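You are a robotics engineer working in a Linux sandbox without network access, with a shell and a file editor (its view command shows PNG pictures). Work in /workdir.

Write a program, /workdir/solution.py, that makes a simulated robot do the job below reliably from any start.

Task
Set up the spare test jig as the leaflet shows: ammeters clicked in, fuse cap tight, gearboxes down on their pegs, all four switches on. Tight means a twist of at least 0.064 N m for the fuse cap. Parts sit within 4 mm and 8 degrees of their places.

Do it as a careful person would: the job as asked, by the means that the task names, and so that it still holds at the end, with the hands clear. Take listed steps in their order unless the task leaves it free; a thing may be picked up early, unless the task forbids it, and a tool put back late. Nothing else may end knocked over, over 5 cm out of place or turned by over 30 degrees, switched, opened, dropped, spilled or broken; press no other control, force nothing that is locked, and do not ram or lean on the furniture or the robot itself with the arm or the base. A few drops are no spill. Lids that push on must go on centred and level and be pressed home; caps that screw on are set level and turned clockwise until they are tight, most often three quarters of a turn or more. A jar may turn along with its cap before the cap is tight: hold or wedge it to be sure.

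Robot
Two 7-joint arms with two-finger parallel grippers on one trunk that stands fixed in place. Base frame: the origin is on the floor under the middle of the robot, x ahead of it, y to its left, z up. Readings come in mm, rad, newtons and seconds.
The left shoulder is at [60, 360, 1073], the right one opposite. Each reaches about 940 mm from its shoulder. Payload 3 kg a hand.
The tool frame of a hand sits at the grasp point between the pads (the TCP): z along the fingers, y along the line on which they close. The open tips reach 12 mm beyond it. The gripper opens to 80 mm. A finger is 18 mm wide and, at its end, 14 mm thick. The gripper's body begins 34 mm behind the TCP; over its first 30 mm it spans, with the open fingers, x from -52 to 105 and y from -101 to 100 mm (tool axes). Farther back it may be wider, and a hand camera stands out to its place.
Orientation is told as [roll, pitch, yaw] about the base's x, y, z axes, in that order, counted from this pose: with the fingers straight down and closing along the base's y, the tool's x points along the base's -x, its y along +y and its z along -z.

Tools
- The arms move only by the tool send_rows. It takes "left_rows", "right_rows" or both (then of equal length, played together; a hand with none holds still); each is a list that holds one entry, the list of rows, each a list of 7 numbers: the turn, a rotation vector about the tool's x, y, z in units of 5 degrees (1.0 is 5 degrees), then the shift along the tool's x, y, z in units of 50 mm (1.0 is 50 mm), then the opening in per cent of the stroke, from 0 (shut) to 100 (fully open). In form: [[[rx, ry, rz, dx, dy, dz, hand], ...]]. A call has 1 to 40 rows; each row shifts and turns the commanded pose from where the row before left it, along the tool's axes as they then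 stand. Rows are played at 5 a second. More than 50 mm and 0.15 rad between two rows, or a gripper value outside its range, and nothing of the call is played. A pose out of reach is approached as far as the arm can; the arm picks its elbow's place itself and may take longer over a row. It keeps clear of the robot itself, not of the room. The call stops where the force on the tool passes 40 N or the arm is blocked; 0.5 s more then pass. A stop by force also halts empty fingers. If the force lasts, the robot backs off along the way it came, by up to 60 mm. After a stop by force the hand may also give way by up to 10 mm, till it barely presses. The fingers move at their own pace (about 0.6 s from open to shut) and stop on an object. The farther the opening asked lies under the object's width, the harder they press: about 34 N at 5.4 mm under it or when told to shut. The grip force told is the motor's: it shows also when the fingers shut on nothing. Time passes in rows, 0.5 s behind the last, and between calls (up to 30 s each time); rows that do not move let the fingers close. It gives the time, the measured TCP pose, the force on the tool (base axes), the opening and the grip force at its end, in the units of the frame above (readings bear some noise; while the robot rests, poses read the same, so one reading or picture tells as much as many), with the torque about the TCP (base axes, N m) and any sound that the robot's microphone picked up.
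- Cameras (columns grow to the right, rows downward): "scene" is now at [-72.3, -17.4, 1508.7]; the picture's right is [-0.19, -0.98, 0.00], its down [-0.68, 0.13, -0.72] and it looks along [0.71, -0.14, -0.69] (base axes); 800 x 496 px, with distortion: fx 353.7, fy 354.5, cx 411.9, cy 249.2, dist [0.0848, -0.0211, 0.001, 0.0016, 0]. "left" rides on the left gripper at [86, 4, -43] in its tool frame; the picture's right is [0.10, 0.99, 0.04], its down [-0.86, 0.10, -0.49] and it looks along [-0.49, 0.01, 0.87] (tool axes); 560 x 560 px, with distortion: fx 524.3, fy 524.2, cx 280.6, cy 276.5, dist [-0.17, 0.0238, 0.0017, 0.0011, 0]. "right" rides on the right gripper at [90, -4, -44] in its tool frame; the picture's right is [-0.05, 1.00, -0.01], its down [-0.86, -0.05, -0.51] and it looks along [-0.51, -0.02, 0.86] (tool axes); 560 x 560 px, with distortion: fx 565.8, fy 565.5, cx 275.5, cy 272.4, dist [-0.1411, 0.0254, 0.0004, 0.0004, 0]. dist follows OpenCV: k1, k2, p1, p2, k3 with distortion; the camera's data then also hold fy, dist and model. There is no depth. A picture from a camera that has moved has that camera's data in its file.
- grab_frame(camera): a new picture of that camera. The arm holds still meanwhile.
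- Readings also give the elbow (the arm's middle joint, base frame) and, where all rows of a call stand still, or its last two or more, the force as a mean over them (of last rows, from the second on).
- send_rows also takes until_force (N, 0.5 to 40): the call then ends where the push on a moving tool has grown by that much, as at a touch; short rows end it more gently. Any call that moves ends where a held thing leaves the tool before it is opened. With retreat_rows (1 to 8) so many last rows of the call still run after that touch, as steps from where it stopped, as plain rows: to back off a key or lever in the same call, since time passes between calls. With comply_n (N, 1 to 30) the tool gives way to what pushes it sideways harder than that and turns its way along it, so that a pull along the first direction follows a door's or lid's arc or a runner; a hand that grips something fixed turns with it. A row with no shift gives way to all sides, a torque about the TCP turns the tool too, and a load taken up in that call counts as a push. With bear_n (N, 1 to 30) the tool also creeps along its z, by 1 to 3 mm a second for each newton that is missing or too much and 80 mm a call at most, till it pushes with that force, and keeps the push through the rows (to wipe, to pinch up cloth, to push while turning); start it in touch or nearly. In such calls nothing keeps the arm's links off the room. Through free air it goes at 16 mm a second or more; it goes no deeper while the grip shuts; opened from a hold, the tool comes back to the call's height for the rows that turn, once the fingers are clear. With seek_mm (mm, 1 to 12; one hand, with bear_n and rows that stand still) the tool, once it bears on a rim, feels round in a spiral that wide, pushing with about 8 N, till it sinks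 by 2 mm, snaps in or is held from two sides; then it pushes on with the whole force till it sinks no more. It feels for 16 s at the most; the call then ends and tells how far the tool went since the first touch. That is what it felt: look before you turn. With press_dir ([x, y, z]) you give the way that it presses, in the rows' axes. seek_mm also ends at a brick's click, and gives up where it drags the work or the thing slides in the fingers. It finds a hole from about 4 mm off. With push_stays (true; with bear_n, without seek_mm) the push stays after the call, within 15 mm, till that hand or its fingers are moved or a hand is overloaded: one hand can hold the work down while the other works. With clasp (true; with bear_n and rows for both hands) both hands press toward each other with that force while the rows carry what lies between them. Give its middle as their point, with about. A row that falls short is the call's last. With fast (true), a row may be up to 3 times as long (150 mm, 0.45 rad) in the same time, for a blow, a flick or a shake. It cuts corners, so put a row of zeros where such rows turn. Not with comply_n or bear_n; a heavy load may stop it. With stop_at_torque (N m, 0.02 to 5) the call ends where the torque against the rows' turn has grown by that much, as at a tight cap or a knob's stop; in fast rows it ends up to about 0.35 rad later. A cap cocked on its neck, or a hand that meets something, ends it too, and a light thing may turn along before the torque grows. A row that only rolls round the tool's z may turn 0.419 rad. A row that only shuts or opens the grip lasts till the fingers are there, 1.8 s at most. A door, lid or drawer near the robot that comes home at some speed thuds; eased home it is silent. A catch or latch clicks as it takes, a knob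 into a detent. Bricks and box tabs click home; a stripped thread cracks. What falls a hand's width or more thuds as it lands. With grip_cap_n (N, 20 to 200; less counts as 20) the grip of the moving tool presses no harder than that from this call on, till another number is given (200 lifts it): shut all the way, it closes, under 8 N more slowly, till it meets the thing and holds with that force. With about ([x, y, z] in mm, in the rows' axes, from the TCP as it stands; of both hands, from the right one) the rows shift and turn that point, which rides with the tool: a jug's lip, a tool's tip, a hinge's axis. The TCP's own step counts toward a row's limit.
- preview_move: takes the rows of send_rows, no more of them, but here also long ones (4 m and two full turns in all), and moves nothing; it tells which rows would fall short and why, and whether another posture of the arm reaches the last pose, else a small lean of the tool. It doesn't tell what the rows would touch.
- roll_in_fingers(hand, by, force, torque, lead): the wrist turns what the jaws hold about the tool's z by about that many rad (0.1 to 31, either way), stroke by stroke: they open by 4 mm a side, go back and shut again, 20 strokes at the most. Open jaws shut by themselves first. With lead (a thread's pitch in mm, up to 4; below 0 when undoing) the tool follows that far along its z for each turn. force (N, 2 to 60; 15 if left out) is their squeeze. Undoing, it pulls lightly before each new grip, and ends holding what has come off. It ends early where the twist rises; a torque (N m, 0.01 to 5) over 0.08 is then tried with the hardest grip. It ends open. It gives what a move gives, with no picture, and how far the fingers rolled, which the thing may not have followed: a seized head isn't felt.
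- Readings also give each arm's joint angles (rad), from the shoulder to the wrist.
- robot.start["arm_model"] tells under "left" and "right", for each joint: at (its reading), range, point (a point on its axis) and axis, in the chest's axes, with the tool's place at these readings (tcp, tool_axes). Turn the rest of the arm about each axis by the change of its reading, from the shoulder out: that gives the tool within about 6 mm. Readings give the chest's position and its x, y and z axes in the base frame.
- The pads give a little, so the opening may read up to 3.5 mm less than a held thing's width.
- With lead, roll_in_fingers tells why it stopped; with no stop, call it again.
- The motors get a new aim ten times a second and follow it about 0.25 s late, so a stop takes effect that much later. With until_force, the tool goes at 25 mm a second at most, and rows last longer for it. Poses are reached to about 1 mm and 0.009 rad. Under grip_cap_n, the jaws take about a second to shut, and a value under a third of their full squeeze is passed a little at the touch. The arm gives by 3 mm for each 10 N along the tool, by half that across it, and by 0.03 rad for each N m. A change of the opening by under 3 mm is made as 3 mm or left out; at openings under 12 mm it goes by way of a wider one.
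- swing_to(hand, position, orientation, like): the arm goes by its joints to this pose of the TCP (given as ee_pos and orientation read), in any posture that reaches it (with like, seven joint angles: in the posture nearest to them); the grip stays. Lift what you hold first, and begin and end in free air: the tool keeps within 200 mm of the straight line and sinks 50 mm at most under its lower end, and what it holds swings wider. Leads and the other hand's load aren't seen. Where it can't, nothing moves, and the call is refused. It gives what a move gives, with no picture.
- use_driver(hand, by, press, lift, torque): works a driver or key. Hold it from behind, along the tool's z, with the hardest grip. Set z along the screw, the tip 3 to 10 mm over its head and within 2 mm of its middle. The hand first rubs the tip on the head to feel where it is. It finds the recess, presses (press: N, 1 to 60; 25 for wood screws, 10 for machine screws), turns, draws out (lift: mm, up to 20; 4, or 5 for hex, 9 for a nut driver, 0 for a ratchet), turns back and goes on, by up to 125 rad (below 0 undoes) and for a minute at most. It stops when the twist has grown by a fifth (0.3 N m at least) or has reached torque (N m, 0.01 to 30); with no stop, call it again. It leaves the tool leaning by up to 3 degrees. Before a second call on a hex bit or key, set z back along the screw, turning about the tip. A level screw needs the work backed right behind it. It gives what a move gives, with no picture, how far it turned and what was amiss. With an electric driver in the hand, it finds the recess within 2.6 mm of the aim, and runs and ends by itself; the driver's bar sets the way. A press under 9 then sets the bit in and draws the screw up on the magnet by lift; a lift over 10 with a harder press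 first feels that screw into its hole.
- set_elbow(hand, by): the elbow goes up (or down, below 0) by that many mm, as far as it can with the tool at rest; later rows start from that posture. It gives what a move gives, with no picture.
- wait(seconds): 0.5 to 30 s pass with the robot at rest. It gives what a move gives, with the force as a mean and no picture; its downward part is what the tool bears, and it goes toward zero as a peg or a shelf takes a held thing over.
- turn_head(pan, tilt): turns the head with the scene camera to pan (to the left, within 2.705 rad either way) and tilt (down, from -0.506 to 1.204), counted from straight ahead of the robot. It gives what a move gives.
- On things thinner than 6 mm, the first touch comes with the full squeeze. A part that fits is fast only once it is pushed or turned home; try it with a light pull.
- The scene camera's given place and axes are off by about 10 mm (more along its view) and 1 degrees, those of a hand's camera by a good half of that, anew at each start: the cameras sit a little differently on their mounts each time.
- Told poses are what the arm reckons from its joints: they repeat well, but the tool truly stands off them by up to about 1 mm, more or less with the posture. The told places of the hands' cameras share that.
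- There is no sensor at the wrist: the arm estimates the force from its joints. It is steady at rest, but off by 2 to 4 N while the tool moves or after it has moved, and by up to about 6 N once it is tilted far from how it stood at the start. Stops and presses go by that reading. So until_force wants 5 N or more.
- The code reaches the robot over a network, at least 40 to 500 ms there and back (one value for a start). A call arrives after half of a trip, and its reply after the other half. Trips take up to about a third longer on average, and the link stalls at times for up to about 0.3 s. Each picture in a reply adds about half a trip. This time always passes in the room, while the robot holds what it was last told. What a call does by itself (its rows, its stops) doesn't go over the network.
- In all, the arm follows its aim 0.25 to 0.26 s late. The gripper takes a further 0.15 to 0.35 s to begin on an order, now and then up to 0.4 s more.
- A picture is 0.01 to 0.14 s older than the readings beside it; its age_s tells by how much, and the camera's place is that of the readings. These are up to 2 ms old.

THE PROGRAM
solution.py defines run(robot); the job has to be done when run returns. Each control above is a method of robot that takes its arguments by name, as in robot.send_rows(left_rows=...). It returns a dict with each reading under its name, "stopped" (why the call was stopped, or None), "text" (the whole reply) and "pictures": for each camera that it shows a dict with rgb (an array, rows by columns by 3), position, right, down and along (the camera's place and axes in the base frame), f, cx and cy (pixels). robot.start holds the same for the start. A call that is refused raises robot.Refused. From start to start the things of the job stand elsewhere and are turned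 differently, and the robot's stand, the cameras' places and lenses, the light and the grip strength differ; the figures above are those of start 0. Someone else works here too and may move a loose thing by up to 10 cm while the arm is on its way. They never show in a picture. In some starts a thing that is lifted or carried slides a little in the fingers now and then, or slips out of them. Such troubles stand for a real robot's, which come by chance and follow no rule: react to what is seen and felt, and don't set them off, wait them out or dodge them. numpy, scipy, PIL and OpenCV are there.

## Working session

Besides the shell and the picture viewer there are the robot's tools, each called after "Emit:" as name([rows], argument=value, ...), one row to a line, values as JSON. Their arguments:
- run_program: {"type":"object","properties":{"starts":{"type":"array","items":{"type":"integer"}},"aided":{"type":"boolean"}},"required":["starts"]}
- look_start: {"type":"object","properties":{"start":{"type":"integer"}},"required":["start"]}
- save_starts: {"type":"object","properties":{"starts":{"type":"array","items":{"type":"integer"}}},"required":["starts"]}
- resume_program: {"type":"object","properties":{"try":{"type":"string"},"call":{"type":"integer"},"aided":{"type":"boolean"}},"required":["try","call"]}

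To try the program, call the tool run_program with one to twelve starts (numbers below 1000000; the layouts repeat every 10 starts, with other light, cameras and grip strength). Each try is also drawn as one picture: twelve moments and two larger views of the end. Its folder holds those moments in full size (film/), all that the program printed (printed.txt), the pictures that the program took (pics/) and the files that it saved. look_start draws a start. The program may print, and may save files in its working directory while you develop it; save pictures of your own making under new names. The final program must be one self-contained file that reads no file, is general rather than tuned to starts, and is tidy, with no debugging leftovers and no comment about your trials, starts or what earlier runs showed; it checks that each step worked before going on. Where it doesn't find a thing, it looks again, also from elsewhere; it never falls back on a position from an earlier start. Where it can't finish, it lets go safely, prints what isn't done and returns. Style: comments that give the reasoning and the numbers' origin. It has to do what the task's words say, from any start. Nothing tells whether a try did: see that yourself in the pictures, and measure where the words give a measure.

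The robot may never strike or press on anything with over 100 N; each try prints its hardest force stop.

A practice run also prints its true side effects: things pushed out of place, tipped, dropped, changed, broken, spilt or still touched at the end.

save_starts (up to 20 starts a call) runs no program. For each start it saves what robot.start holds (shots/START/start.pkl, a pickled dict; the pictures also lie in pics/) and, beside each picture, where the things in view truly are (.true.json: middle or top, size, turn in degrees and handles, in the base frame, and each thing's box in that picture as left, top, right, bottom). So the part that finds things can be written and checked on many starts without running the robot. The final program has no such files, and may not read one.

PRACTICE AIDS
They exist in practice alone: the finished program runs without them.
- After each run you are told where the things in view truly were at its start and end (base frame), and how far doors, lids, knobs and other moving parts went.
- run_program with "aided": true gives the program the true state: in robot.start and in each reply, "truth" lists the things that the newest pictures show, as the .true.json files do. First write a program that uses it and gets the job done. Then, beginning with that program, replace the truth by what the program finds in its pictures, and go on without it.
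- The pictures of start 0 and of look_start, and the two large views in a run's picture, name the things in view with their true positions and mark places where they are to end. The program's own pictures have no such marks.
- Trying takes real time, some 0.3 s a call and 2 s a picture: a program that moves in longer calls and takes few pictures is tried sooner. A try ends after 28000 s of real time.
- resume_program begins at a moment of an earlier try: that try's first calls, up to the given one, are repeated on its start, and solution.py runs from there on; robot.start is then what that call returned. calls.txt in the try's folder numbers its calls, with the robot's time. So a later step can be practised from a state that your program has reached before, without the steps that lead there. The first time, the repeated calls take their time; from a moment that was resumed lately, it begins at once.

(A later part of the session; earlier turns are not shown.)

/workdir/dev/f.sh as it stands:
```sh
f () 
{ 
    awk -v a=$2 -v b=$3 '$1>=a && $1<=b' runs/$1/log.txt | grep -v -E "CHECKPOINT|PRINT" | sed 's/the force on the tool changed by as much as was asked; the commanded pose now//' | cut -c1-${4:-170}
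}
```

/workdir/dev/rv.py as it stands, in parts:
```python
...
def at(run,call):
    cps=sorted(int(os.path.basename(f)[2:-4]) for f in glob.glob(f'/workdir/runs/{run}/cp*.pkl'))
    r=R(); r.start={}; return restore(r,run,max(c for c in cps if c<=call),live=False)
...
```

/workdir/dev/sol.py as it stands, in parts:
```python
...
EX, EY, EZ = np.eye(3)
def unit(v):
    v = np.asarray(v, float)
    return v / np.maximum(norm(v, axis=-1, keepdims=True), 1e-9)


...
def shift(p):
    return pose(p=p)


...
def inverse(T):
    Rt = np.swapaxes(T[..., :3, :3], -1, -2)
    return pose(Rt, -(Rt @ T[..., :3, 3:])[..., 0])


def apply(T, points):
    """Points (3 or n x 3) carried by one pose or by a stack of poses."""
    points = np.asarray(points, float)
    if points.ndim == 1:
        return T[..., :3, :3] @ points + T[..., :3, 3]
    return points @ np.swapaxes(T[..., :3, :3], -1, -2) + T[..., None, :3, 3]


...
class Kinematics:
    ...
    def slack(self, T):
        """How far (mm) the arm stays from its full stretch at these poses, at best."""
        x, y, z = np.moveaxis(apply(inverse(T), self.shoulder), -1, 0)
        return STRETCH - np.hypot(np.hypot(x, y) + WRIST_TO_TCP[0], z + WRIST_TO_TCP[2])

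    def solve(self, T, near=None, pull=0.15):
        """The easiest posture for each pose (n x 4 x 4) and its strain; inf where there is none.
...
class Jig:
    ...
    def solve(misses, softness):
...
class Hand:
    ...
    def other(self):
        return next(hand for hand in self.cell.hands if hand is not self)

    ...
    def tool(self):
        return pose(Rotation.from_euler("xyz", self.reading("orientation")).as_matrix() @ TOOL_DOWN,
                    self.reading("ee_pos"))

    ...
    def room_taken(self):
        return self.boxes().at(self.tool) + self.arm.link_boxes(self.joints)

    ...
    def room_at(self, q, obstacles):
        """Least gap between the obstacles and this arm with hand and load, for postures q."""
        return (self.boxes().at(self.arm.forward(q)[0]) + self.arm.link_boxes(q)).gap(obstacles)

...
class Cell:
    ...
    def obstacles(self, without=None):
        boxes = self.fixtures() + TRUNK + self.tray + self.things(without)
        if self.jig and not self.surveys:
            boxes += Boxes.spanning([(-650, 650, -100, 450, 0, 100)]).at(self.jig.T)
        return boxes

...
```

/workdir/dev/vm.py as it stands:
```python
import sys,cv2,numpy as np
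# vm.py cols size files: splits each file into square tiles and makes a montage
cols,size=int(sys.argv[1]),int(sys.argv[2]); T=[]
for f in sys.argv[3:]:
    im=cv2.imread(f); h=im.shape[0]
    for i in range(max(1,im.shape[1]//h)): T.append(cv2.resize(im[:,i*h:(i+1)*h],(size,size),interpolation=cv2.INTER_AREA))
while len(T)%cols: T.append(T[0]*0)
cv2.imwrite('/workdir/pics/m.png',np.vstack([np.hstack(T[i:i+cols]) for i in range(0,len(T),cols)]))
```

```bash
cd /workdir && grep -E "PICK|SHOVE|SETBACK|SEARCH|PUT DOWN| SEAT |HANDOVER" runs/033_start123/log.txt | cut -c1-200 | uniq -f2 -c | head -80
```

```text
      1 49 98s PICK ammeter [173. 283. 15.] right 24.6 18.4 [[ 0.12 -0.12 -0.99] [ -0.07 0.99 -0.13] [ 19.78 -14.35 31.61]] 61.9 78.1
      1 57 140s PUT DOWN [538.9 160.15 14.25] [-0. -1. -0.] 21.3 [23.74 23.74 23.74]
      1 75 234s SHOVE ammeter [ 92. 301. 25.] right 36.7 [-7.17 18.67 -0. ] False 80.0 [ 0.39 0.17 -0.91]
      1 87 317s SHOVE ammeter [ 84. 285. 17.] right 31.4 [ 0. -120. -0.] True 80.0 [ 0.32 0.52 -0.79]
      1 101 385s PICK ammeter [400. 156. 29.] right 6.6 2.0 [[ 1. 0. 0. ] [ 0. -0.94 -0.34] [ 0. -0.53 11.7 ]] 68.1 78.1
      1 108 397s HANDOVER to left [[-1. -0. -0. ] [ 0. 0.17 -0.98] [ 0. -0.53 48.93]] 68.1
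      1 119 424s SEAT ammeter 0 left [ 0.17 -0.01 -0.99]
      1 145 478s PICK ammeter [300. 270. 20.] right 9.4 4.6 [[ 1. 0. 0. ] [ 0. -0.98 0.17] [ 0. 5.32 11.7 ]] 68.1 78.1
      1 152 489s HANDOVER to left [[ 1. 0. 0. ] [ 0. 0.5 -0.87] [ 0. -0.53 48.93]] 68.1
      1 164 520s SEAT ammeter 1 left [ 0.5 -0.03 -0.87]
      1 191 592s PICK ammeter [535. 183. 16.] right 7.8 2.6 [[-1. 0. -0. ] [ 0. 0.98 0.17] [ 0. -6.38 11.7 ]] 68.1 78.1
      1 194 596s SETBACK the ammeter isn't where it was
      1 198 617s PICK ammeter [528. 167. 15.] right 9.5 3.6 [[-1. 0. -0. ] [ 0. 1. 0. ] [ 0. -6.38 11.7 ]] 68.1 78.1
      1 207 634s SETBACK the fingers didn't get the ammeter properly
      1 211 662s PICK ammeter [528. 166. 16.] right 10.1 2.5 [[ 1. 0. 0. ] [ 0. 1. 0. ] [ 0. -6.38 48.93]] 68.1 78.1
      1 219 674s HANDOVER to left [[ 1. 0. 0. ] [ 0. 0. 1. ] [ 0. -0.53 11.7 ]] 68.1
      1 229 709s SETBACK the ammeter needed a closer look
      1 229 709s PUT DOWN [537.45 149.15 14.25] [-0. -1. -0.] 21.3 [38.02 38.02 38.02]
      1 244 771s PICK ammeter [557. 162. 15.] right 8.0 2.7 [[-1. 0. -0. ] [ 0. 0.98 0.17] [ 0. -6.38 11.7 ]] 68.1 78.1
      1 251 784s HANDOVER to left [[ 1. 0. 0. ] [ 0. 0.34 -0.94] [ 0. -0.53 48.93]] 68.1
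      1 252 803s SETBACK stopped on the way: stopped (right hand): the held thing left the tool; the commanded pose is now the measured one
      1 252 803s HANDOVER to left [[ 1. 0. 0. ] [ 0. 0.34 -0.94] [ 0. -0.53 48.93]] 68.1
      1 253 820s SETBACK the ammeter slipped out of the fingers
      1 257 858s PICK ammeter [202. 292. 14.] right 18.8 13.6 [[ 1. 0.01 -0.08] [ 0.03 -0.99 0.17] [-1.24 18.64 6.6 ]] 68.1 80.0
      1 266 876s HANDOVER to left [[ 1. 0. 0. ] [ 0. 0.5 -0.87] [ 0. -0.53 48.93]] 68.1
      1 278 905s SEAT ammeter 2 left [ 0.5 -0.03 -0.87]
      1 302 949s SEARCH 
      1 350 1053s PICK ammeter [-127. 95. 85.] left 11.8 7.0 [[ -0.04 -1. -0.05] [ 0.27 -0.06 0.96] [-10.12 3.04 0.87]] 29.8 47.5
      1 360 1075s SETBACK something held the hand down
      1 360 1075s HANDOVER to right [[ 1. 0. 0. ] [ 0. 0.34 -0.94] [ 0. -0.53 48.93]] 68.1
      1 360 1075s SETBACK no clear way to a pose
      1 360 1075s HANDOVER to right [[ 1. 0. 0. ] [ 0. 0.34 -0.94] [ 0. -0.53 48.93]] 68.1
      1 360 1075s SETBACK no clear way to a pose
      1 360 1075s HANDOVER to right [[ 1. 0. 0. ] [ 0. 0.34 -0.94] [ 0. -0.53 48.93]] 68.1
      1 360 1075s SETBACK no clear way to a pose
      1 360 1075s HANDOVER to right [[ 1. 0. 0. ] [ 0. 0.5 -0.87] [ 0. -0.53 48.93]] 68.1
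      1 360 1075s SETBACK no clear way to a pose
      1 360 1075s HANDOVER to right [[ 1. 0. 0. ] [ 0. 0.34 -0.94] [ 0. -0.53 48.93]] 68.1
      1 360 1075s SETBACK no clear way to a pose
      1 360 1075s HANDOVER to right [[ 1. 0. 0. ] [ 0. 0.5 -0.87] [ 0. -0.53 48.93]] 68.1
      1 360 1075s SETBACK no clear way to a pose
      1 360 1075s HANDOVER to right [[ 1. 0. 0. ] [ 0. 0.34 -0.94] [ 0. -0.53 48.93]] 68.1
      1 360 1075s SETBACK no clear way to a pose
      1 360 1075s PUT DOWN [-502.5 66.95 56.45] [-0. 0.64 -0.77] 51.9 [33.46 33.46 33.46]
      1 360 1075s SETBACK no clear way to a pose
      1 360 1075s PUT DOWN [-496.46 78.86 56.45] [-0. 0.64 -0.77] 50.3 [36.67 36.67 36.67]
      1 360 1075s SETBACK no clear way to a pose
      1 360 1075s PUT DOWN [-481.84 84.31 56.45] [-0. 0.64 -0.77] 53.2 [50. 50. 50.]
      1 360 1075s SETBACK no clear way to a pose
      1 360 1075s PUT DOWN [-502.8 68.85 56.45] [-0. 0.64 -0.77] 50.1 [43.1 43.1 43.1]
      1 360 1075s SETBACK no clear way to a pose
      1 360 1075s PUT DOWN [-511.32 40.64 56.45] [-0. 0.64 -0.77] 52.1 [46.91 46.91 46.91]
      1 360 1075s SETBACK no clear way to a pose
      1 360 1075s PUT DOWN [-510.48 58.64 56.45] [-0. 0.64 -0.77] 52.2 [41.45 41.45 41.45]
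      1 360 1075s SETBACK no clear way to a pose
      1 360 1075s PUT DOWN [-511.11 75.15 52.27] [-0. -0.64 -0.77] 53.2 [46.18 46.18 46.18]
      1 360 1075s SETBACK no clear way to a pose
      1 360 1075s PUT DOWN [-497.54 88.14 56.45] [-0. 0.64 -0.77] 51.6 [31.3 31.3 31.3]
      1 360 1075s SETBACK no clear way to a pose
      1 360 1075s PUT DOWN [-514.02 126.82 56.45] [-0. 0.64 -0.77] 53.7 [48.18 48.18 48.18]
      1 360 1075s SETBACK no clear way to a pose
      1 360 1075s PUT DOWN [-512.76 47.22 56.45] [-0. 0.64 -0.77] 51.3 [48.31 48.31 48.31]
      1 360 1075s SETBACK no clear way to a pose
      1 360 1075s PUT DOWN [-513.64 74.04 56.45] [-0. 0.64 -0.77] 51.8 [47.9 47.9 47.9]
      1 360 1075s SETBACK no clear way to a pose
      1 360 1075s PUT DOWN [-502.04 77.45 56.45] [-0. 0.64 -0.77] 52.1 [33.69 33.69 33.69]
      1 360 1075s SETBACK no clear way to a pose
      1 360 1075s PUT DOWN [-511.54 57.33 56.45] [-0. 0.64 -0.77] 51.5 [46.25 46.25 46.25]
      1 360 1075s SETBACK no clear way to a pose
      1 360 1075s PUT DOWN [-478.72 62.91 52.27] [-0. -0.64 -0.77] 52.2 [46.72 46.72 46.72]
      1 360 1075s SETBACK no clear way to a pose
      1 360 1075s PUT DOWN [-506.36 75.77 56.45] [-0. 0.64 -0.77] 50.3 [47.47 47.47 47.47]
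      1 360 1075s SETBACK no clear way to a pose
      1 360 1075s PUT DOWN [-479.74 98.48 52.27] [-0. -0.64 -0.77] 52.1 [46.14 46.14 46.14]
      1 360 1075s SETBACK no clear way to a pose
      1 360 1075s PUT DOWN [-491.26 89.79 56.45] [-0. 0.64 -0.77] 52.9 [25.58 25.58 25.58]
      1 360 1075s SETBACK no clear way to a pose
      1 360 1075s PUT DOWN [-486.46 63.32 52.27] [-0. -0.64 -0.77] 53.0 [32.39 32.39 32.39]
      1 360 1075s SETBACK no clear way to a pose
      1 360 1075s PUT DOWN [-488.84 77.48 52.27] [-0. -0.64 -0.77] 52.3 [50. 50. 50.]
```

```bash
cd /workdir && grep -E "PICK|SHOVE|SETBACK|SEARCH|PUT DOWN| SEAT |HANDOVER" runs/033_start133/log.txt | cut -c1-200 | head -80;  grep -E "SETBACK|SEARCH" runs/033_start115/log.txt | cut -c1-200
```

```text
49 100s PICK ammeter [173. 283. 15.] right 28.0 22.3 [[ -0.01 0.04 1. ] [ -0.08 1. -0.04] [ 19.88 -20.58 32.94]] 61.9 69.1
56 143s PUT DOWN [537.15 139.5 14.24] [-0. -1. 0.] 21.4 [36.12 36.12 36.12]
56 143s SETBACK no clear way to a pose
56 143s PUT DOWN [527.04 156.92 21.41] [-0.26 -0.97 0. ] 24.7 [33.82 33.82 33.82]
56 143s SETBACK no clear way to a pose
56 143s PUT DOWN [539.92 186.43 14.24] [-0. -1. 0.] 22.6 [39.34 39.34 39.34]
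56 143s SETBACK no clear way to a pose
56 143s PUT DOWN [537.13 130.06 14.24] [-0. -1. 0.] 22.6 [23.96 23.96 23.96]
56 143s SETBACK no clear way to a pose
56 143s PUT DOWN [539.68 149.08 14.24] [-0. -1. 0.] 21.4 [31.87 31.87 31.87]
56 143s SETBACK no clear way to a pose
56 143s PUT DOWN [525.18 154.07 14.24] [-0. -1. 0.] 22.3 [27.04 27.04 27.04]
56 143s SETBACK no clear way to a pose
56 143s PUT DOWN [445.12 25.17 28.23] [-0. -0.97 -0.26] 22.6 [22.75 22.75 22.75]
74 238s SHOVE ammeter [ 92. 300. 26.] right 34.0 [-7.17 18.67 0. ] False 80.0 [ 0.41 0.12 -0.9 ]
86 321s SHOVE ammeter [ 85. 284. 19.] right 30.9 [ -0. -130. 0.] True 80.0 [ 0.26 0.46 -0.85]
99 387s PICK ammeter [400. 156. 28.] right 6.7 2.1 [[ 1. 0. 0. ] [ 0. -0.94 -0.34] [ 0. -0.53 11.69]] 68.0 78.0
109 402s HANDOVER to left [[ 1. 0. 0. ] [ 0. 0.34 -0.94] [ 0. -0.53 48.9 ]] 68.0
123 430s SEAT ammeter 0 left [ 0.34 -0.02 -0.94]
147 480s PICK ammeter [300. 269. 20.] right 9.3 4.6 [[ 1. 0. 0. ] [ 0. -0.98 0.17] [ 0. 5.31 11.69]] 68.0 78.0
157 494s PUT DOWN [529.14 150.49 15.63] [-0. 1. 0.] 20.5 [29.35 29.35 29.35]
176 562s PICK ammeter [448. -2. 15.] right 7.4 2.6 [[-1. 0. -0. ] [ 0. 0.98 0.17] [ 0. -6.38 11.69]] 68.0 78.0
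183 577s HANDOVER to left [[ 1. 0. 0. ] [ 0. 0.34 -0.94] [ 0. -0.53 48.9 ]] 68.0
196 610s SEAT ammeter 1 left [ 0.34 -0.03 -0.94]
198 631s SETBACK stopped on the way: stopped (left hand): the held thing left the tool; the commanded pose is now the measured one
198 631s SEAT ammeter 1 left [ 0.34 -0.03 -0.94]
199 651s SETBACK the ammeter slipped out of the fingers
204 682s PICK ammeter [545. 166. 14.] right 7.3 2.6 [[ 1. 0. 0. ] [ 0. -1. 0. ] [ 0. 5.31 11.69]] 68.0 78.0
211 695s HANDOVER to left [[ 1. 0. 0. ] [ 0. 0.34 -0.94] [ 0. -0.53 48.9 ]] 68.0
221 731s SEAT ammeter 1 left [ 0.34 -0.02 -0.94]
246 807s PICK ammeter [212. 291. 14.] right 15.6 10.4 [[-1. 0. 0. ] [ 0. -0.98 0.17] [ 0. 12.76 11.69]] 68.0 78.0
256 828s HANDOVER to left [[ 1. 0. 0. ] [ 0. 0.5 -0.87] [ 0. -0.53 48.9 ]] 68.0
270 860s SEAT ammeter 2 left [ 0.5 -0.03 -0.86]
292 903s SEARCH 
340 1005s PICK ammeter [-108. 149. 94.] left 8.7 3.9 [[ 0. 1. 0. ] [-0.17 0. 0.98] [ 0. -0.64 11.69]] 29.8 39.8
349 1022s HANDOVER to right [[ 1. 0. 0. ] [ 0. 0.34 -0.94] [ 0. -0.53 48.9 ]] 68.0
361 1052s SEAT ammeter 3 right [ 0.34 -0.02 -0.94]
386 1106s PICK fuse cap [533. 43. 11.] right 7.2 3.3 [[-0.98 0.17 0. ] [-0.17 -0.98 0. ] [ 1.29 7.33 9.57]] 22.0 32.0
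394 1126s SEAT fuse cap 0 right [ 0.07 1. -0. ]
486 1312s PICK gearbox [-342. 21. 48.] left 4.4 1.645 [[ 1. 0. 0. ] [ 0. 0.17 -0.98] [ 0. 28.7 57.4 ]] 29.8 39.8
493 1325s SEAT gearbox 1 left [ 0.17 -0.01 -0.99]
516 1378s PICK gearbox [-289. 135. 49.] left 4.8 2.1 [[ 1. 0. 0. ] [ 0. -0. -1. ] [ 0. 28.7 64.84]] 29.8 39.8
524 1390s SEAT gearbox 0 left [-0.01 0. -1. ]
548 1443s PICK gearbox [-417. 301. 43.] left 13.9 4.9 [[ 1. 0. 0. ] [ 0. -0.87 -0.5 ] [ 0. 28.7 64.84]] 29.8 39.8
557 1456s SETBACK the gearbox slipped out of the fingers
561 1477s PICK gearbox [-190. 265. 42.] left 19.9 11.0 [[ -1. -0. -0. ] [ 0. 0.17 -0.98] [ -2.87 -44.65 53.15]] 31.3 41.3
571 1500s HANDOVER to right [[-1. 0. 0. ] [ 0. -0.94 0.34] [ 0. 34.02 13.82]] 27.9
583 1520s HANDOVER to left [[-1. -0. -0. ] [ 0. 0.17 -0.98] [ 0. 28.7 64.84]] 29.8
593 1534s SEAT gearbox 2 left [ 0.18 -0.02 -0.98]
612 1565s SEARCH 
660 1651s PICK gearbox [-460. 226. 18.] left 19.7 10.1 [[ 0. 0. 1. ] [ 1. 0. 0. ] [-8.5 49.96 38.9 ]] 77.8 80.0
670 1669s HANDOVER to right [[-1. 0. -0. ] [ 0. 0.34 0.94] [ 0. 8.5 13.82]] 27.9
681 1689s HANDOVER to left [[ 1. 0. 0. ] [ 0. 0.17 -0.98] [ 0. 28.7 64.84]] 29.8
696 1712s SEAT gearbox 3 left [ 0.17 -0.02 -0.98]
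323 567s SETBACK the fuse cap slipped out of the fingers
323 567s SEARCH 
```

View /workdir/runs/033_start123/film.png

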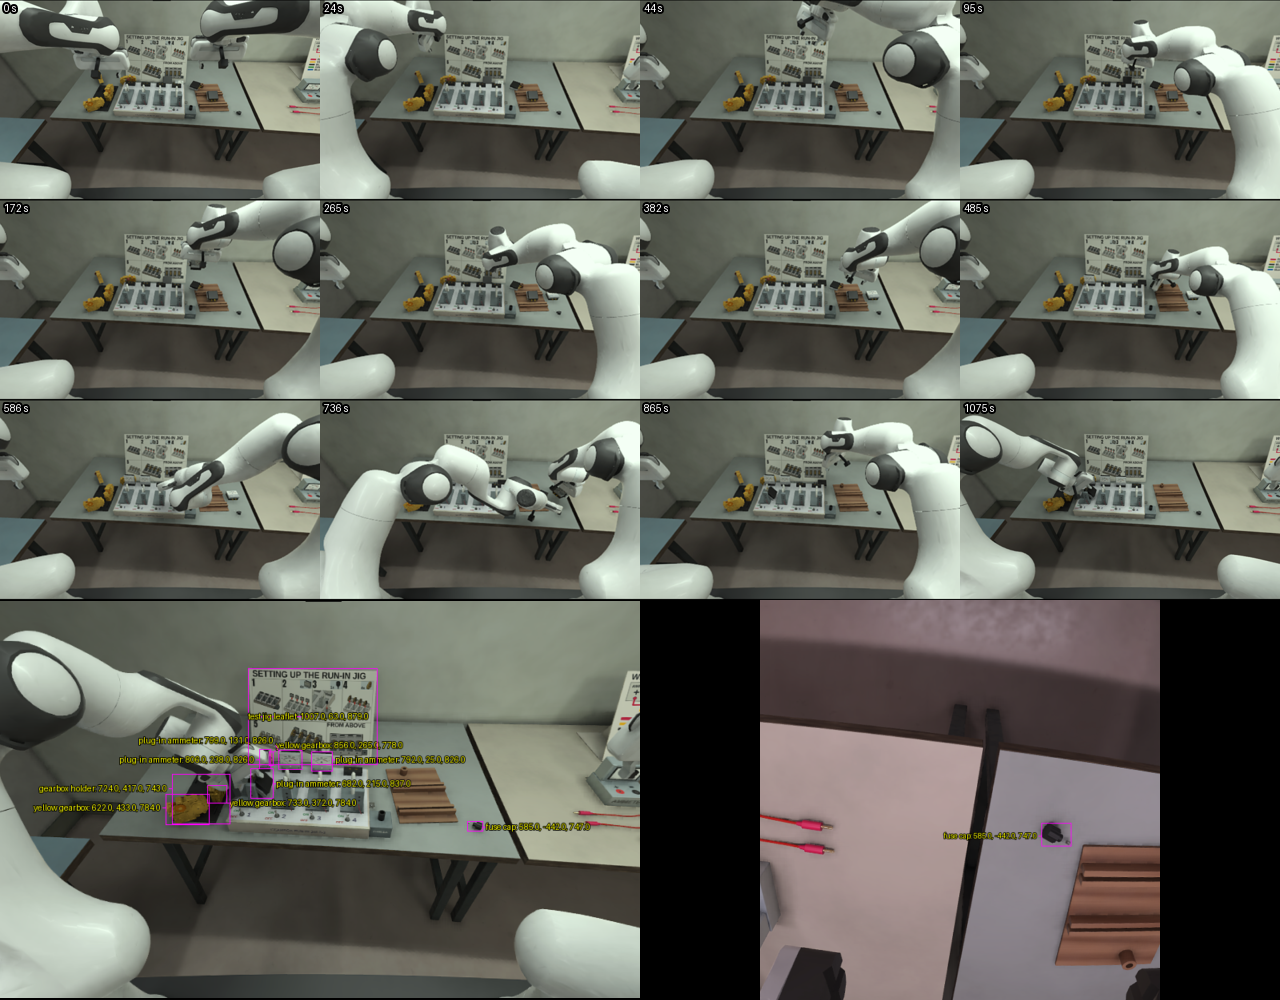

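```bash
cd /workdir && . dev/f.sh; f 033_start123 244 256 | cut -c1-220; echo ...; f 033_start123 345 360 | head -40 | cut -c1-260; ls runs/033_start123/v*.jpg | tail -5; tail -12 runs/033_start123/calls.txt | cut -c1-300; cat dev/devlib.py
```

```text
244 771s   review ammeter [557. 161. 14.] 1.023 0.813
244 771s   review fuse cap [533. 44. 11.] 1.009 0.619
244 771s PICK ammeter [557. 162. 15.] right 8.0 2.7 [[-1. 0. -0. ] [ 0. 0.98 0.17] [ 0. -6.38 11.7 ]] 68.1 78.1
247 777s   last look 0.974 205.7 0.173
249 780s   reach None [ 0.27 -0.03 -0.42] 0.456 [-0.4 -0.3 0.5]
250 782s   shut 68.3 68.1 40.0 [-0.8 -0.7 1.6]
251 784s options [inf inf] 7.5
251 784s   meeting [-48.63 80.55 263.32] 7.1
251 784s HANDOVER to left [[ 1. 0. 0. ] [ 0. 0.34 -0.94] [ 0. -0.53 48.93]] 68.1
252 803s     > swing_to ['hand' 'position' 'orientation' 'like'] stopped (right hand): the held thing left the tool; the commanded pose is now the measured one heard: thu
252 803s SETBACK stopped on the way: stopped (right hand): the held thing left the tool; the commanded pose is now the measured one
252 803s options [inf inf] 7.5
252 803s   meeting [225.4 90.81 231.27] 6.6
252 803s HANDOVER to left [[ 1. 0. 0. ] [ 0. 0.34 -0.94] [ 0. -0.53 48.93]] 68.1
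253 820s SETBACK the ammeter slipped out of the fingers
...
345 1014s   review gearbox [-417. 301. 42.] 0.894 0.434
345 1014s   review gearbox [-190. 265. 41.] 0.748 1.470
345 1014s   review gearbox [-289. 136. 48.] 0.822 0.363
345 1014s   review gearbox [-341. 22. 49.] 0.841 0.743
345 1014s   review fuse cap [533. 44. 10.] 1.008 0.757
345 1014s   seed ammeter [536. 36.] 0.961 0.345
345 1014s   seed ammeter [220. 336.] 0.705 0.336
345 1014s   seed ammeter [-236. 440.] 0.646 0.302
345 1014s   seed ammeter [-600. -40.] 0.624 0.337
345 1014s   seed ammeter [-236. 464.] 0.582 0.309
345 1014s   seed ammeter [232. 356.] 0.528 0.292
345 1014s   seed ammeter [-588. -60.] 0.487 0.360
345 1014s   seed ammeter [-452. 304.] 0.475 0.301
345 1014s   seed ammeter [-220. 320.] 0.462 0.346
345 1014s   seed ammeter [196. 324.] 0.455 0.297
345 1014s   seed ammeter [-600. -16.] 0.431 0.290
345 1014s   seed ammeter [ 24. 328.] 0.426 0.347
345 1014s   seed ammeter [-116. 96.] 0.764 0.863
350 1053s   review ammeter [-127. 95. 86.] 0.992 1.037
350 1053s PICK ammeter [-127. 95. 85.] left 11.8 7.0 [[ -0.04 -1. -0.05] [ 0.27 -0.06 0.96] [-10.12 3.04 0.87]] 29.8 47.5
354 1067s   last look 0.994 38.5 0.165
356 1070s   reach None [0.63 0.45 0.2 ] 0.192 [1.3 0.8 0.2]
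359 1074s   shut 29.4 29.8 39.9 [1.8 1.5 0. ]
360 1075s     > send_rows [] stopped in row 5 (left hand): the force on the tool passed its limit at 48 N (the readings are from after the 
360 1075s SETBACK something held the hand down
360 1075s options [inf] 6.8
360 1075s   meeting [147.23 88.33 320.61] 10.1
360 1075s HANDOVER to right [[ 1. 0. 0. ] [ 0. 0.34 -0.94] [ 0. -0.53 48.93]] 68.1
360 1075s SETBACK no clear way to a pose
360 1075s options [inf] 6.8
360 1075s   meeting [214.6 78.4 266.03] 9.7
360 1075s HANDOVER to right [[ 1. 0. 0. ] [ 0. 0.34 -0.94] [ 0. -0.53 48.93]] 68.1
360 1075s SETBACK no clear way to a pose
360 1075s options [inf] 6.8
360 1075s   meeting [218.89 79.71 298.75] 10.3
360 1075s HANDOVER to right [[ 1. 0. 0. ] [ 0. 0.34 -0.94] [ 0. -0.53 48.93]] 68.1
360 1075s SETBACK no clear way to a pose
360 1075s options [inf] 6.8
360 1075s   meeting [267.63 83.4 269.3 ] 9.5
360 1075s HANDOVER to right [[ 1. 0. 0. ] [ 0. 0.5 -0.87] [ 0. -0.53 48.93]] 68.1
runs/033_start123/v0297_load.jpg
runs/033_start123/v0302_seat.jpg
runs/033_start123/v0345_review.jpg
runs/033_start123/v0350_review.jpg
runs/033_start123/v0354_last.jpg
349 1053.3 s swing_to
350 1053.3 s grab_frame
351 1062.9 s send_rows
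352 1065.6 s swing_to
353 1066.7 s swing_to
354 1066.8 s grab_frame
355 1067.7 s send_rows
356 1070.3 s send_rows
357 1071.0 s send_rows
358 1071.8 s send_rows
359 1073.7 s send_rows
360 1075.3 s send_rows

# ---- dev only ----
import pickle, time, os, traceback
np.set_printoptions(precision=2, suppress=True, linewidth=200)
DEV = dict(calls=0, t=0.0, shown=0, t0=time.time())
def note(*a):
    def f(x):
        if isinstance(x, (float, np.floating)): return '%.3f' % x if abs(x) < 2 else '%.1f' % x
        return ' '.join(str(np.array(x) if isinstance(x, list) else x).split())
    line = '%d %.0fs ' % (DEV['calls'], DEV['t']) + (a[0] if isinstance(a[0], str) else f(a[0])) + ' ' + ' '.join(f(x) for x in a[1:])
    if DEV.get('live'): open('log.txt', 'a').write(line + '\n')
    else: print(line)
def show(tag, views, items):
    if not DEV.get('live') or not views: return
    ims = []
    for v in views[:4]:
        im = v.rgb.copy()
        for shape, T in items:
            idx, _, _ = shape.outline(apply(inverse(T), v.eye)); P = apply(T, shape.points[idx])
            for p in v.project(P[v.sees(P)]): cv2.circle(im, tuple(np.round(p * 16).astype(int)), 16, (255, 0, 255), -1, cv2.LINE_AA, 4)
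        im = cv2.resize(im[::-1, ::-1] if im.shape[0] == im.shape[1] else im, (592, 592)); cv2.putText(im, '%d %s' % (DEV['calls'], tag), (5, 585), 0, 0.7, (255, 0, 0), 2); ims.append(im)
    cv2.imwrite('v%04d_%s.jpg' % (DEV['calls'], tag), np.hstack(ims)[:, :, ::-1])
class Spy:
    def __init__(self, robot):
        self.r, self.start, self.Refused = robot, robot.start, robot.Refused; DEV['live'] = True
    def __getattr__(self, name):
        fn = getattr(self.r, name)
        def call(**k):
            try: out = fn(**k)
            except self.r.Refused as e:
                note('REFUSED', name, str(e)[:300]); raise
            DEV['calls'] += 1; DEV['t'] = out.get('time_s', DEV['t']); DEV['last'] = out
            extra = [l for l in out.get('text', '').split('\n') if l and not l.startswith(('left_', 'right_', 'time_s', 'chest', 'head pan', 'stops so far', 'left joints', 'right joints'))]
            if name != 'grab_frame' and (out.get('stopped') or extra): note('    >', name, [x for x in k if 'rows' not in x], (out.get('stopped') or '')[:110], ' | '.join(l for l in extra if not l.startswith('stopped'))[:300])
            return out
        return call
def checkpoint(cell, tag=''):
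    r, rd = cell.robot, cell.readings; cell.robot = None; cell.readings = {k: v for k, v in rd.items() if k != 'pictures'}
    def enc(o): return o
    st = dict(readings=cell.readings, start={k: v for k, v in r.start.items()} if not DEV.get('saved') else None, jig=(cell.jig.T, cell.jig.scale),
              flat=[None if b is None else (b.poses, b.halves) for b in (cell.leaflet, cell.holder, cell.tray)],
              parts=[(cell.kinds.index(p.kind), p.T, p.seat) for p in cell.parts],
              hands=[(h.camera.correction, h.camera.bench_rgb, h.told_mounts, h.opening, cell.parts.index(h.load) if h.load else None, h.load_pose) for h in cell.hands])
    if not DEV.get('saved'): pickle.dump(st.pop('start'), open('start.pkl', 'wb'))
    DEV['saved'] = True
    pickle.dump(st, open('cp%d.pkl' % DEV['calls'], 'wb')); cell.robot, cell.readings = r, rd; note('CHECKPOINT', tag)
def restore(robot, folder, call, live=True):
    st = pickle.load(open(f'/workdir/runs/{folder}/cp{call}.pkl', 'rb')); now = robot.start if live else st['readings']
    robot.start = pickle.load(open(f'/workdir/runs/{folder}/start.pkl', 'rb')); cell = Cell(robot); DEV['calls'] = call
    cell.readings = now if 'left_ee_pos' in now else st['readings']; cell.jig = Jig(*st['jig']); cell.surveys = 1
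    cell.leaflet, cell.holder, cell.tray = [None if b is None else Boxes(*b) for b in st['flat']]
    cell.kinds = cell.gearbox, cell.ammeter, cell.cap = [k(cell.jig.scale) for k in (Gearbox, Ammeter, Cap)]
    for k, T, seat in st['parts']: cell.parts.append(Part(cell.kinds[k], T)); cell.parts[-1].seat = seat
    for h, (co, rgb, tm, op, ld, lp) in zip(cell.hands, st['hands']):
        h.camera.correction, h.camera.bench_rgb, h.told_mounts, h.opening, h.load, h.load_pose = co, rgb, tm, op, None if ld is None else cell.parts[ld], lp
    return cell
def jig_xy(cell, part): return apply(inverse(cell.jig.T), part.middle).round()
def quick(robot):
    L = pickle.load(open('/workdir/dev/q/keys.pkl', 'rb'))[round(float(robot.start['pictures']['left']['f']), 1)]
    cell = restore(Spy(robot), f'../dev/q/q{L}', 0)
    for hand in cell.hands: hand.park()
    return cell
```

```bash
cd /workdir && python dev/vm.py 3 500 runs/033_start123/v0350_review.jpg runs/033_start123/v0354_last.jpg; cat src/40_models.py src/45_jig.py
```

```text
# ---------------------------------------------------------------------------
# The things of the job. Their measures were taken from calibrated pictures. All are in
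# hundredths of the distance between two bays (about 1 mm); that scale is measured anew.
# Jig axes: x along the bays to the right, y from the switches to the back, z up from the bench.
# Each part's axes are those it has when it is in its place.
# ---------------------------------------------------------------------------

BAYS = (-150, -50, 50, 150)
DECK, PLATE_TOP, SOCKET_TOP, NECK_TOP = 44.9, 52.8, 62.4, 69.2
SOCKET_Y, PIN_X, PEGS_Y = 204.4, 9.5, (101.9, 134.9)
NECK = (231.8, 11.0)
SWITCH_PIVOT = np.array([-12.0, -0.4, 53])  # from the middle of its bay; the lever leans 16 degrees either way
HOLDER_GROOVES = (-84.5, 15.5)


def jig_solids():
    solids = [("beige", block(-200.3, 200.3, -29.1, 232, 0, DECK - 0.2, 2)),
              ("white", block(-195.1, 195.1, -20.5, 230.3, DECK - 0.2, DECK)),
              ("slate", block(200, 261.9, -20.9, 43.4, 0, DECK, 2)),
              ("black", round_bar(2, NECK, (DECK, 9.45), (NECK_TOP, 9.45)))]
    for x in BAYS:
        solids += [("slate", block(x - 34.6, x + 34.1, 27.4, 150.7, DECK, PLATE_TOP, 1)),
                   ("slate", block(x + 4.2, x + 29.8, 29.3, 42.4, PLATE_TOP, 128.1, 1.5)),
                   ("black", block(x - 29.8, x + 29.8, 192.6, 216.3, DECK, SOCKET_TOP))]
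        solids += [("white", round_bar(2, (x, y), (PLATE_TOP, 6.1), (101.3, 6.1), (105.4, 3.5))) for y in PEGS_Y]
        solids += [("brass", round_bar(2, (x + dx, SOCKET_Y), (SOCKET_TOP, 4.2), (SOCKET_TOP + 0.2, 4.2)))
                   for dx in (-PIN_X, PIN_X)]
    return solids


def jig_spans():
    """The case, its lugs, the fuse block and neck; per bay plate, post, wires, socket, switch, pegs."""
    spans = [(-200.3, 200.3, -29, 232, 0, DECK), (-220, 220, 90, 114, 0, 5), (200, 262, -21, 43.4, 0, DECK),
             (NECK[0] - 9, NECK[0] + 9, NECK[1] - 9, NECK[1] + 9, DECK, NECK_TOP)]
    for x in BAYS:
        spans += [(x - 34.6, x + 34.1, 27, 151, DECK, PLATE_TOP), (x + 4, x + 30, 29, 42.5, PLATE_TOP, 128),
                  (x + 14, x + 21, 42, 82, 117, 119), (x - 30, x + 30, 192.6, 216.3, DECK, SOCKET_TOP),
                  (x - 18, x - 6, -9, 9, DECK, 76)]
        spans += [(x - 6, x + 6, y - 6, y + 6, PLATE_TOP, 105) for y in PEGS_Y]
    return spans


def lever_solids():
    """A switch's lever, upright on its pivot."""
    return [("steel", round_bar(2, (0, 0), (4, 1.9), (20, 2.9), (22.3, 1.5), sides=8))]


def ammeter_solids():
    """Case, bezel, dial and pins; the origin lies between the pins' roots."""
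    return [("black", block(-29.7, 29.7, -2.5, 13.4, 0.3, 54.5, 1.9)),
            ("bezel", block(-32, 32, -14.6, -1.5, 0, 58.2, 1.4)),
            ("white", block(-30.2, 30.2, -14.7, -14.6, 22.2, 56.3))] + [
        ("brass", round_bar(2, (x, 0), (0.3, 2), (-12.2, 2), (-13.7, 1.1), sides=8)) for x in (-PIN_X, PIN_X)]


def cap_solids():
    """Knob, threaded stem and fuse; the origin is the middle of the knob's underside."""
    return [("black", round_bar(2, (0, 0), (0, 10.35), (14.7, 10.35))),
            ("black", round_bar(2, (0, 0), (-7.9, 5.4), (0, 5.4))),
            ("steel", round_bar(2, (0, 0), (-22.3, 2.4), (-7.9, 2.4), sides=8))]


def gearbox_solids():
    """Foot, housing, two top blocks, wheel cover, motor cover, motor, gears, crank and screw lugs."""
    housing = [(-8.4, 4.8), (-24.6, 10.7), (-45.3, 15.5), (-53.2, 32.2), (-54.4, 45.3), (-43.5, 58.2),
               (-29.5, 71.6), (-9.9, 74.3), (40.3, 62), (54.2, 57.4), (50.1, 35.7)]
    lugs = [(-50, 35.7), (-43.5, 60.1), (-21.3, 70), (-2.5, 72.1), (45.6, 63.7), (49.5, 39.6), (-35.5, 13.1),
            (-16.6, 7.7)]
    return [("yellow", block(-13.1, 13.1, -8.3, 46.6, 0, 35)), ("yellow", slab(-9.7, 9.7, *housing)),
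            ("yellow", block(-13.2, 13.2, 8.3, 23, 66, 78)), ("yellow", block(-8.6, 8.6, 37.5, 44.8, 62, 70.5)),
            ("yellow", round_bar(0, (-23.5, 39.1), (0, 24.7), (-12.7, 24.7), (-15.9, 18.2))),
            ("yellow", block(8, 22.6, -27.9, -18.1, 48.1, 64.5)),
            ("steel", round_bar(1, (17.3, 58.7), (-18.1, 5.4), (-8, 5.4), sides=10)),
            ("orange", round_bar(0, (18.5, 55.6), (-13.2, 15), (-9.7, 15))),
            ("orange", round_bar(0, (36, 48.7), (9.7, 12.7), (13.1, 12.7))),
            ("pink", round_bar(0, (3.5, 60.1), (16.4, 8.5), (19.4, 8.5), sides=10)),
            ("pink", block(9.7, 16, -6.5, 11.5, 66.1, 69.7))] + [
        ("yellow", round_bar(0, lug, (-13.1, 4.3), (13.1, 4.3), sides=8)) for lug in lugs]


def holder_spans():
    """The wooden meter holder: board, the tube for the cap, and two pairs of rails."""
    return [(-85, 85, -125, 125, 0, 6), (-43, -21, 84, 106, 6, 30)] + [
        (-81, 81, groove + side - 5, groove + side + 5, 6, 21) for groove in HOLDER_GROOVES for side in (-9, 9)]

# ---------------------------------------------------------------------------
# Finding the jig, which also serves to calibrate the cameras.
# ---------------------------------------------------------------------------

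USUAL_BENCH_HEIGHT = 740.0  # only a first guess for the search; the true height is fitted


class Jig:
    def __init__(self, T, scale):
        self.T, self.scale = T, scale
        self.shape = Shape(jig_solids(), scale, 4.0)
        self.boxes = Boxes.spanning(jig_spans(), scale).at(T)
        self.bench = T[2, 3]
        self.bearing = np.degrees(np.arctan2(T[1, 1], T[0, 1]))  # of the look from its front to its back

    def at(self, x, y, z):
        """The pose with the jig's axes at a place given in model measures."""
        return self.T @ shift(self.scale * np.array([x, y, z], float))

    def point(self, x, y, z):
        """A place given in mm along the jig's axes."""
        return apply(self.T, [x, y, z])

    def covers(self, points):
        x, y, _ = np.moveaxis(apply(inverse(self.T), points), -1, 0) / self.scale
        return (abs(x) < 200) & (y > -29) & (y < 232)

    def floor_under(self, point):
        return self.bench + DECK * self.scale * self.covers(point)


def spot_jig(view):
    """Match the jig's plan (white deck, grey plates, black sockets) against a view laid flat."""
    cell = 4.0
    level = USUAL_BENCH_HEIGHT + PLATE_TOP
    xs, ys = np.arange(200, 1300, cell), np.arange(-1000, 1000, cell)
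    ground = np.stack(np.broadcast_arrays(xs[:, None], ys, level), -1)
    flat = sample(view.look[..., 0], view.project(ground), 1.0)
    offsets = np.stack(np.meshgrid(*[np.arange(-72, 73) * cell] * 2, indexing="ij"), -1)
    best = (-1, None, None)
    for yaw, scale in zip(*grid(np.arange(-126, -53, 3), np.arange(0.88, 1.17, 0.035))):
        axes = turn(EZ, yaw)
        x, y = np.moveaxis(offsets @ axes[:2, :2] / scale + [0, 105], -1, 0)
        from_bay = abs(x % 100 - 50)
        inside = (abs(x) < 196) & (y > -24) & (y < 232)
        plan = 1.0 - 0.5 * ((from_bay < 34) & (y > 24) & (y < 150)) - 0.9 * ((from_bay < 30) & (y > 186) & (y < 224))
        plan = cv2.GaussianBlur(np.float32(plan), (0, 0), 0.8)
        match = np.nan_to_num(cv2.matchTemplate(flat, plan, cv2.TM_CCOEFF_NORMED, mask=np.uint8(inside)), posinf=0)
        match[match > 1] = 0
        i, j = np.unravel_index(match.argmax(), match.shape)
        if match[i, j] > best[0]:
            middle = shift([xs[i + 72], ys[j + 72], USUAL_BENCH_HEIGHT])
            best = (match[i, j], middle @ axes @ shift([0, -105 * scale, 0]), scale)
    return Jig(*best[1:]) if best[0] > 0.45 else None


def slide_onto(jig, view, reach):
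    """The level shift of the jig under which its light and dark surfaces best match the view."""
    points, normals, material = jig.shape.skin(90)
    eye = apply(inverse(jig.T), view.eye)
    seen = (((eye - points) * normals).sum(1) > 0) & (points[:, 2] > DECK * jig.scale - 1)
    seen[seen] = jig.shape.cast(eye, points[seen]).min(1) > 0.999
    seen &= view.sees(apply(jig.T, points))
    points, expected = apply(jig.T, points[seen]), LOOK_TABLE[material[seen], 0]
    if len(points) < 100:
        return points[:0], np.zeros(3)
    steps = np.arange(-reach, reach + 1, 3)
    shifts = np.stack(grid(steps, steps, [0]), 1)
    found = sample(view.look[..., 0], view.project(points + shifts[:, None]), np.nan)
    found = np.nan_to_num(found - np.nanmean(found, 1, keepdims=True))
    return points, shifts[(unit(found) @ (expected - expected.mean())).argmax()]


def calibrate(jig, views, rough=False):
    """Fit the jig's place, turn and scale together with the cameras' corrections.

    Also gives the share of the jig's edges that each view then bears out.
    """
    cameras = list({id(view.camera): view.camera for view in views}.values())
    # A camera is said to be off by some mm and tenths of a degree.
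    usual_error = np.tile([8.0, 8, 8, 0.015, 0.015, 0.015], len(cameras))

    def solve(misses, softness):
        first = np.concatenate([np.r_[c.correction[:3, 3], rotation_vector(c.correction)] for c in cameras])

        def placed(x):
            for camera, step in zip(cameras, (x[5:] * usual_error).reshape(-1, 6)):
                camera.correction = nudged(np.eye(4), step)
            return jig.T @ shift(x[:3]) @ turn(EZ, x[3] / 4), 1 + x[4] / 200

        fit = least_squares(lambda x: np.r_[misses(*placed(x)), softness * x[5:], x[:5] / 100],
                            np.r_[np.zeros(5), first / usual_error], loss="cauchy", f_scale=softness, max_nfev=15)
        T, growth = placed(fit.x)
        return Jig(T, jig.scale * growth)

    for reach in (42, 18) if rough else ():
        slid = [(view, *slide_onto(jig, view, reach)) for view in views]
        pairs = [(view, apply(inverse(jig.T), points[::40]), view.project(points[::40] + step))
                 for view, points, step in slid]
        jig = solve(lambda T, growth: np.concatenate(
            [(view.project(apply(T, points * growth)) - uv).ravel() for view, points, uv in pairs]), 8)
    for reach in (8, 6, 4, 3, 2, 1.2) if rough else (3, 2.5, 2, 2, 1.5, 1.2):
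        matches = [Edges(jig.shape, jig.T, view, reach) for view in views]
        jig = solve(lambda T, growth: np.concatenate(
            [np.sqrt(m.worth * m.sure) * m.misses(m.view.project(apply(T, m.points * growth)))
             / np.maximum(m.mm_per_px / 0.6, 1) for m in matches]), 0.3 * reach)
    return jig, [agreement([m], 0.8)[0] for m in matches]


def bench_colour(jig, views):
    """The bench top's colour in these views: the commonest one beside the jig."""
    x, y, z = grid(np.r_[-560:-220:8, 280:580:8], np.arange(-20, 420, 8), [0])
    spots = apply(jig.T, np.c_[x, y, z])
    colours = np.concatenate([sample(view.rgb, view.project(spots[view.sees(spots, jig.boxes)])) for view in views])
    logs = np.log(colours + 1.0)
    if len(logs) < 200:
        return None
    traits = np.c_[logs[:, 1] / 0.2, (logs[:, 0] - logs[:, 2]) / 0.06]
    tries = traits[::len(traits) // 200]
    alike = norm(tries[:, None] - traits, axis=2) < 1
    return np.median(colours[alike[(alike.sum(1) * np.exp(0.2 * tries[:, 0])).argmax()]], 0)
```

View /workdir/pics/m.png

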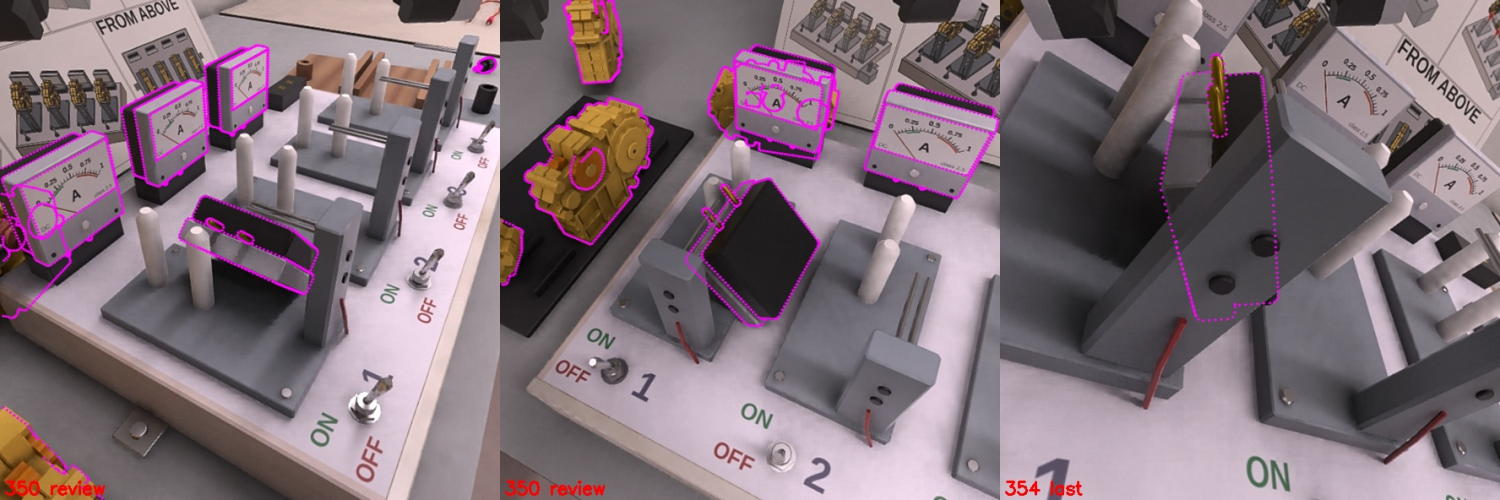

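```bash
cd /workdir && cat dev/rv.py dev/ed.py && ls runs/033_start123/cp3* runs/033_start133/cp5*.pkl && cat > dev/t_r1.py <<'E'
from rv import *
cell = at('033_start133', 56)
h = cell.carrier
ob = cell.obstacles() + h.other.room_taken()
print('room', h.room_at(h.joints, ob), apply(inverse(cell.jig.T), h.tool[:3,3]), h.tool[:3,2], h.joints, h.arm.slack(h.tool))
T=h.tool; q=h.joints
inward = unit((h.arm.shoulder - T[:3, 3]) * [1, 1, 0])
moves = [-60 * T[:3, 2], -140 * T[:3, 2], 70 * EZ, 120 * EZ + 60 * inward, 200 * EZ + 150 * inward, 100 * EZ + 150 * h.arm.side * EY]
found, strain = h.arm.solve(shift(moves) @ T, q)
for f,s in zip(found,strain):
    print(s, f, h.room_at(np.linspace(q,f,10), ob))
E
cd dev && python t_r1.py
```

```text
from data import *
import sys,os,warnings; warnings.simplefilter('ignore')
class R: pass
def at(run,call):
    cps=sorted(int(os.path.basename(f)[2:-4]) for f in glob.glob(f'/workdir/runs/{run}/cp*.pkl'))
    r=R(); r.start={}; return restore(r,run,max(c for c in cps if c<=call),live=False)
def vw(run,cell,call):
    g=[int(l.split()[0]) for l in open(f'/workdir/runs/{run}/calls.txt') if 'grab_frame' in l]
    fs=sorted(glob.glob(f'/workdir/runs/{run}/pics/*.png'),key=lambda f:int(os.path.basename(f).split('_')[0]))[3:]
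    f=fs[g.index(call)]; h=[h for h in cell.hands if h.name in os.path.basename(f)][0]; p=loadpic(f)
    return View(p,h.camera,finger_boxes(40).grown(6).at(told_pose(p)@inverse(h.told_mount)))
def sub(p, a, b):
    p='/workdir/src/'+[f for f in __import__('os').listdir('/workdir/src') if f.startswith(str(p))][0]
    s=open(p).read(); assert s.count(a)==1, (p, a, s.count(a)); open(p,'w').write(s.replace(a,b))
runs/033_start123/cp302.pkl
runs/033_start123/cp345.pkl
runs/033_start123/cp360.pkl
runs/033_start133/cp510.pkl
runs/033_start133/cp524.pkl
runs/033_start133/cp542.pkl
runs/033_start133/cp557.pkl
runs/033_start133/cp56.pkl
runs/033_start133/cp571.pkl
runs/033_start133/cp583.pkl
runs/033_start133/cp593.pkl
room 10.451173659394215 [181.92 275.9   73.46] [ 0.07  0.04 -1.  ] [ 0.3   1.43  0.05  0.41 -0.04  1.22 -2.7 ] 0.3295178773828411
7.507972485589154 [ 0.29  1.16  0.04  0.77 -0.03  1.14 -2.7 ] [10.45 10.51 10.75 14.22 16.96 23.58 26.7  27.88 28.88 32.21]
5.935118858560925 [ 0.29  1.02  0.05  0.81 -0.03  1.23 -2.7 ] [10.45 10.91 21.71 27.38 35.15 40.   40.   40.   40.   40.  ]
11.767346900869569 [ 0.29  1.2   0.04  0.65 -0.03  1.2  -2.7 ] [10.45 10.57 10.83 15.41 21.45 25.3  26.88 32.64 34.59 40.  ]
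2.3810331934671964 [ 0.29  0.77  0.03  1.3  -0.01  0.99 -2.7 ] [10.45 10.18 18.72 25.44 29.05 40.   40.   40.   40.   40.  ]
1.8110297566464264 [ 0.26  0.38  0.05  1.73 -0.01  0.95 -2.7 ] [10.45 17.19 28.97 40.   40.   40.   40.   40.   40.   40.  ]
3.3300062799676784 [ 0.08  0.92  0.07  1.09 -0.04  1.05 -2.88] [10.45 12.29 14.82 31.35 40.   40.   40.   40.   40.   40.  ]
```

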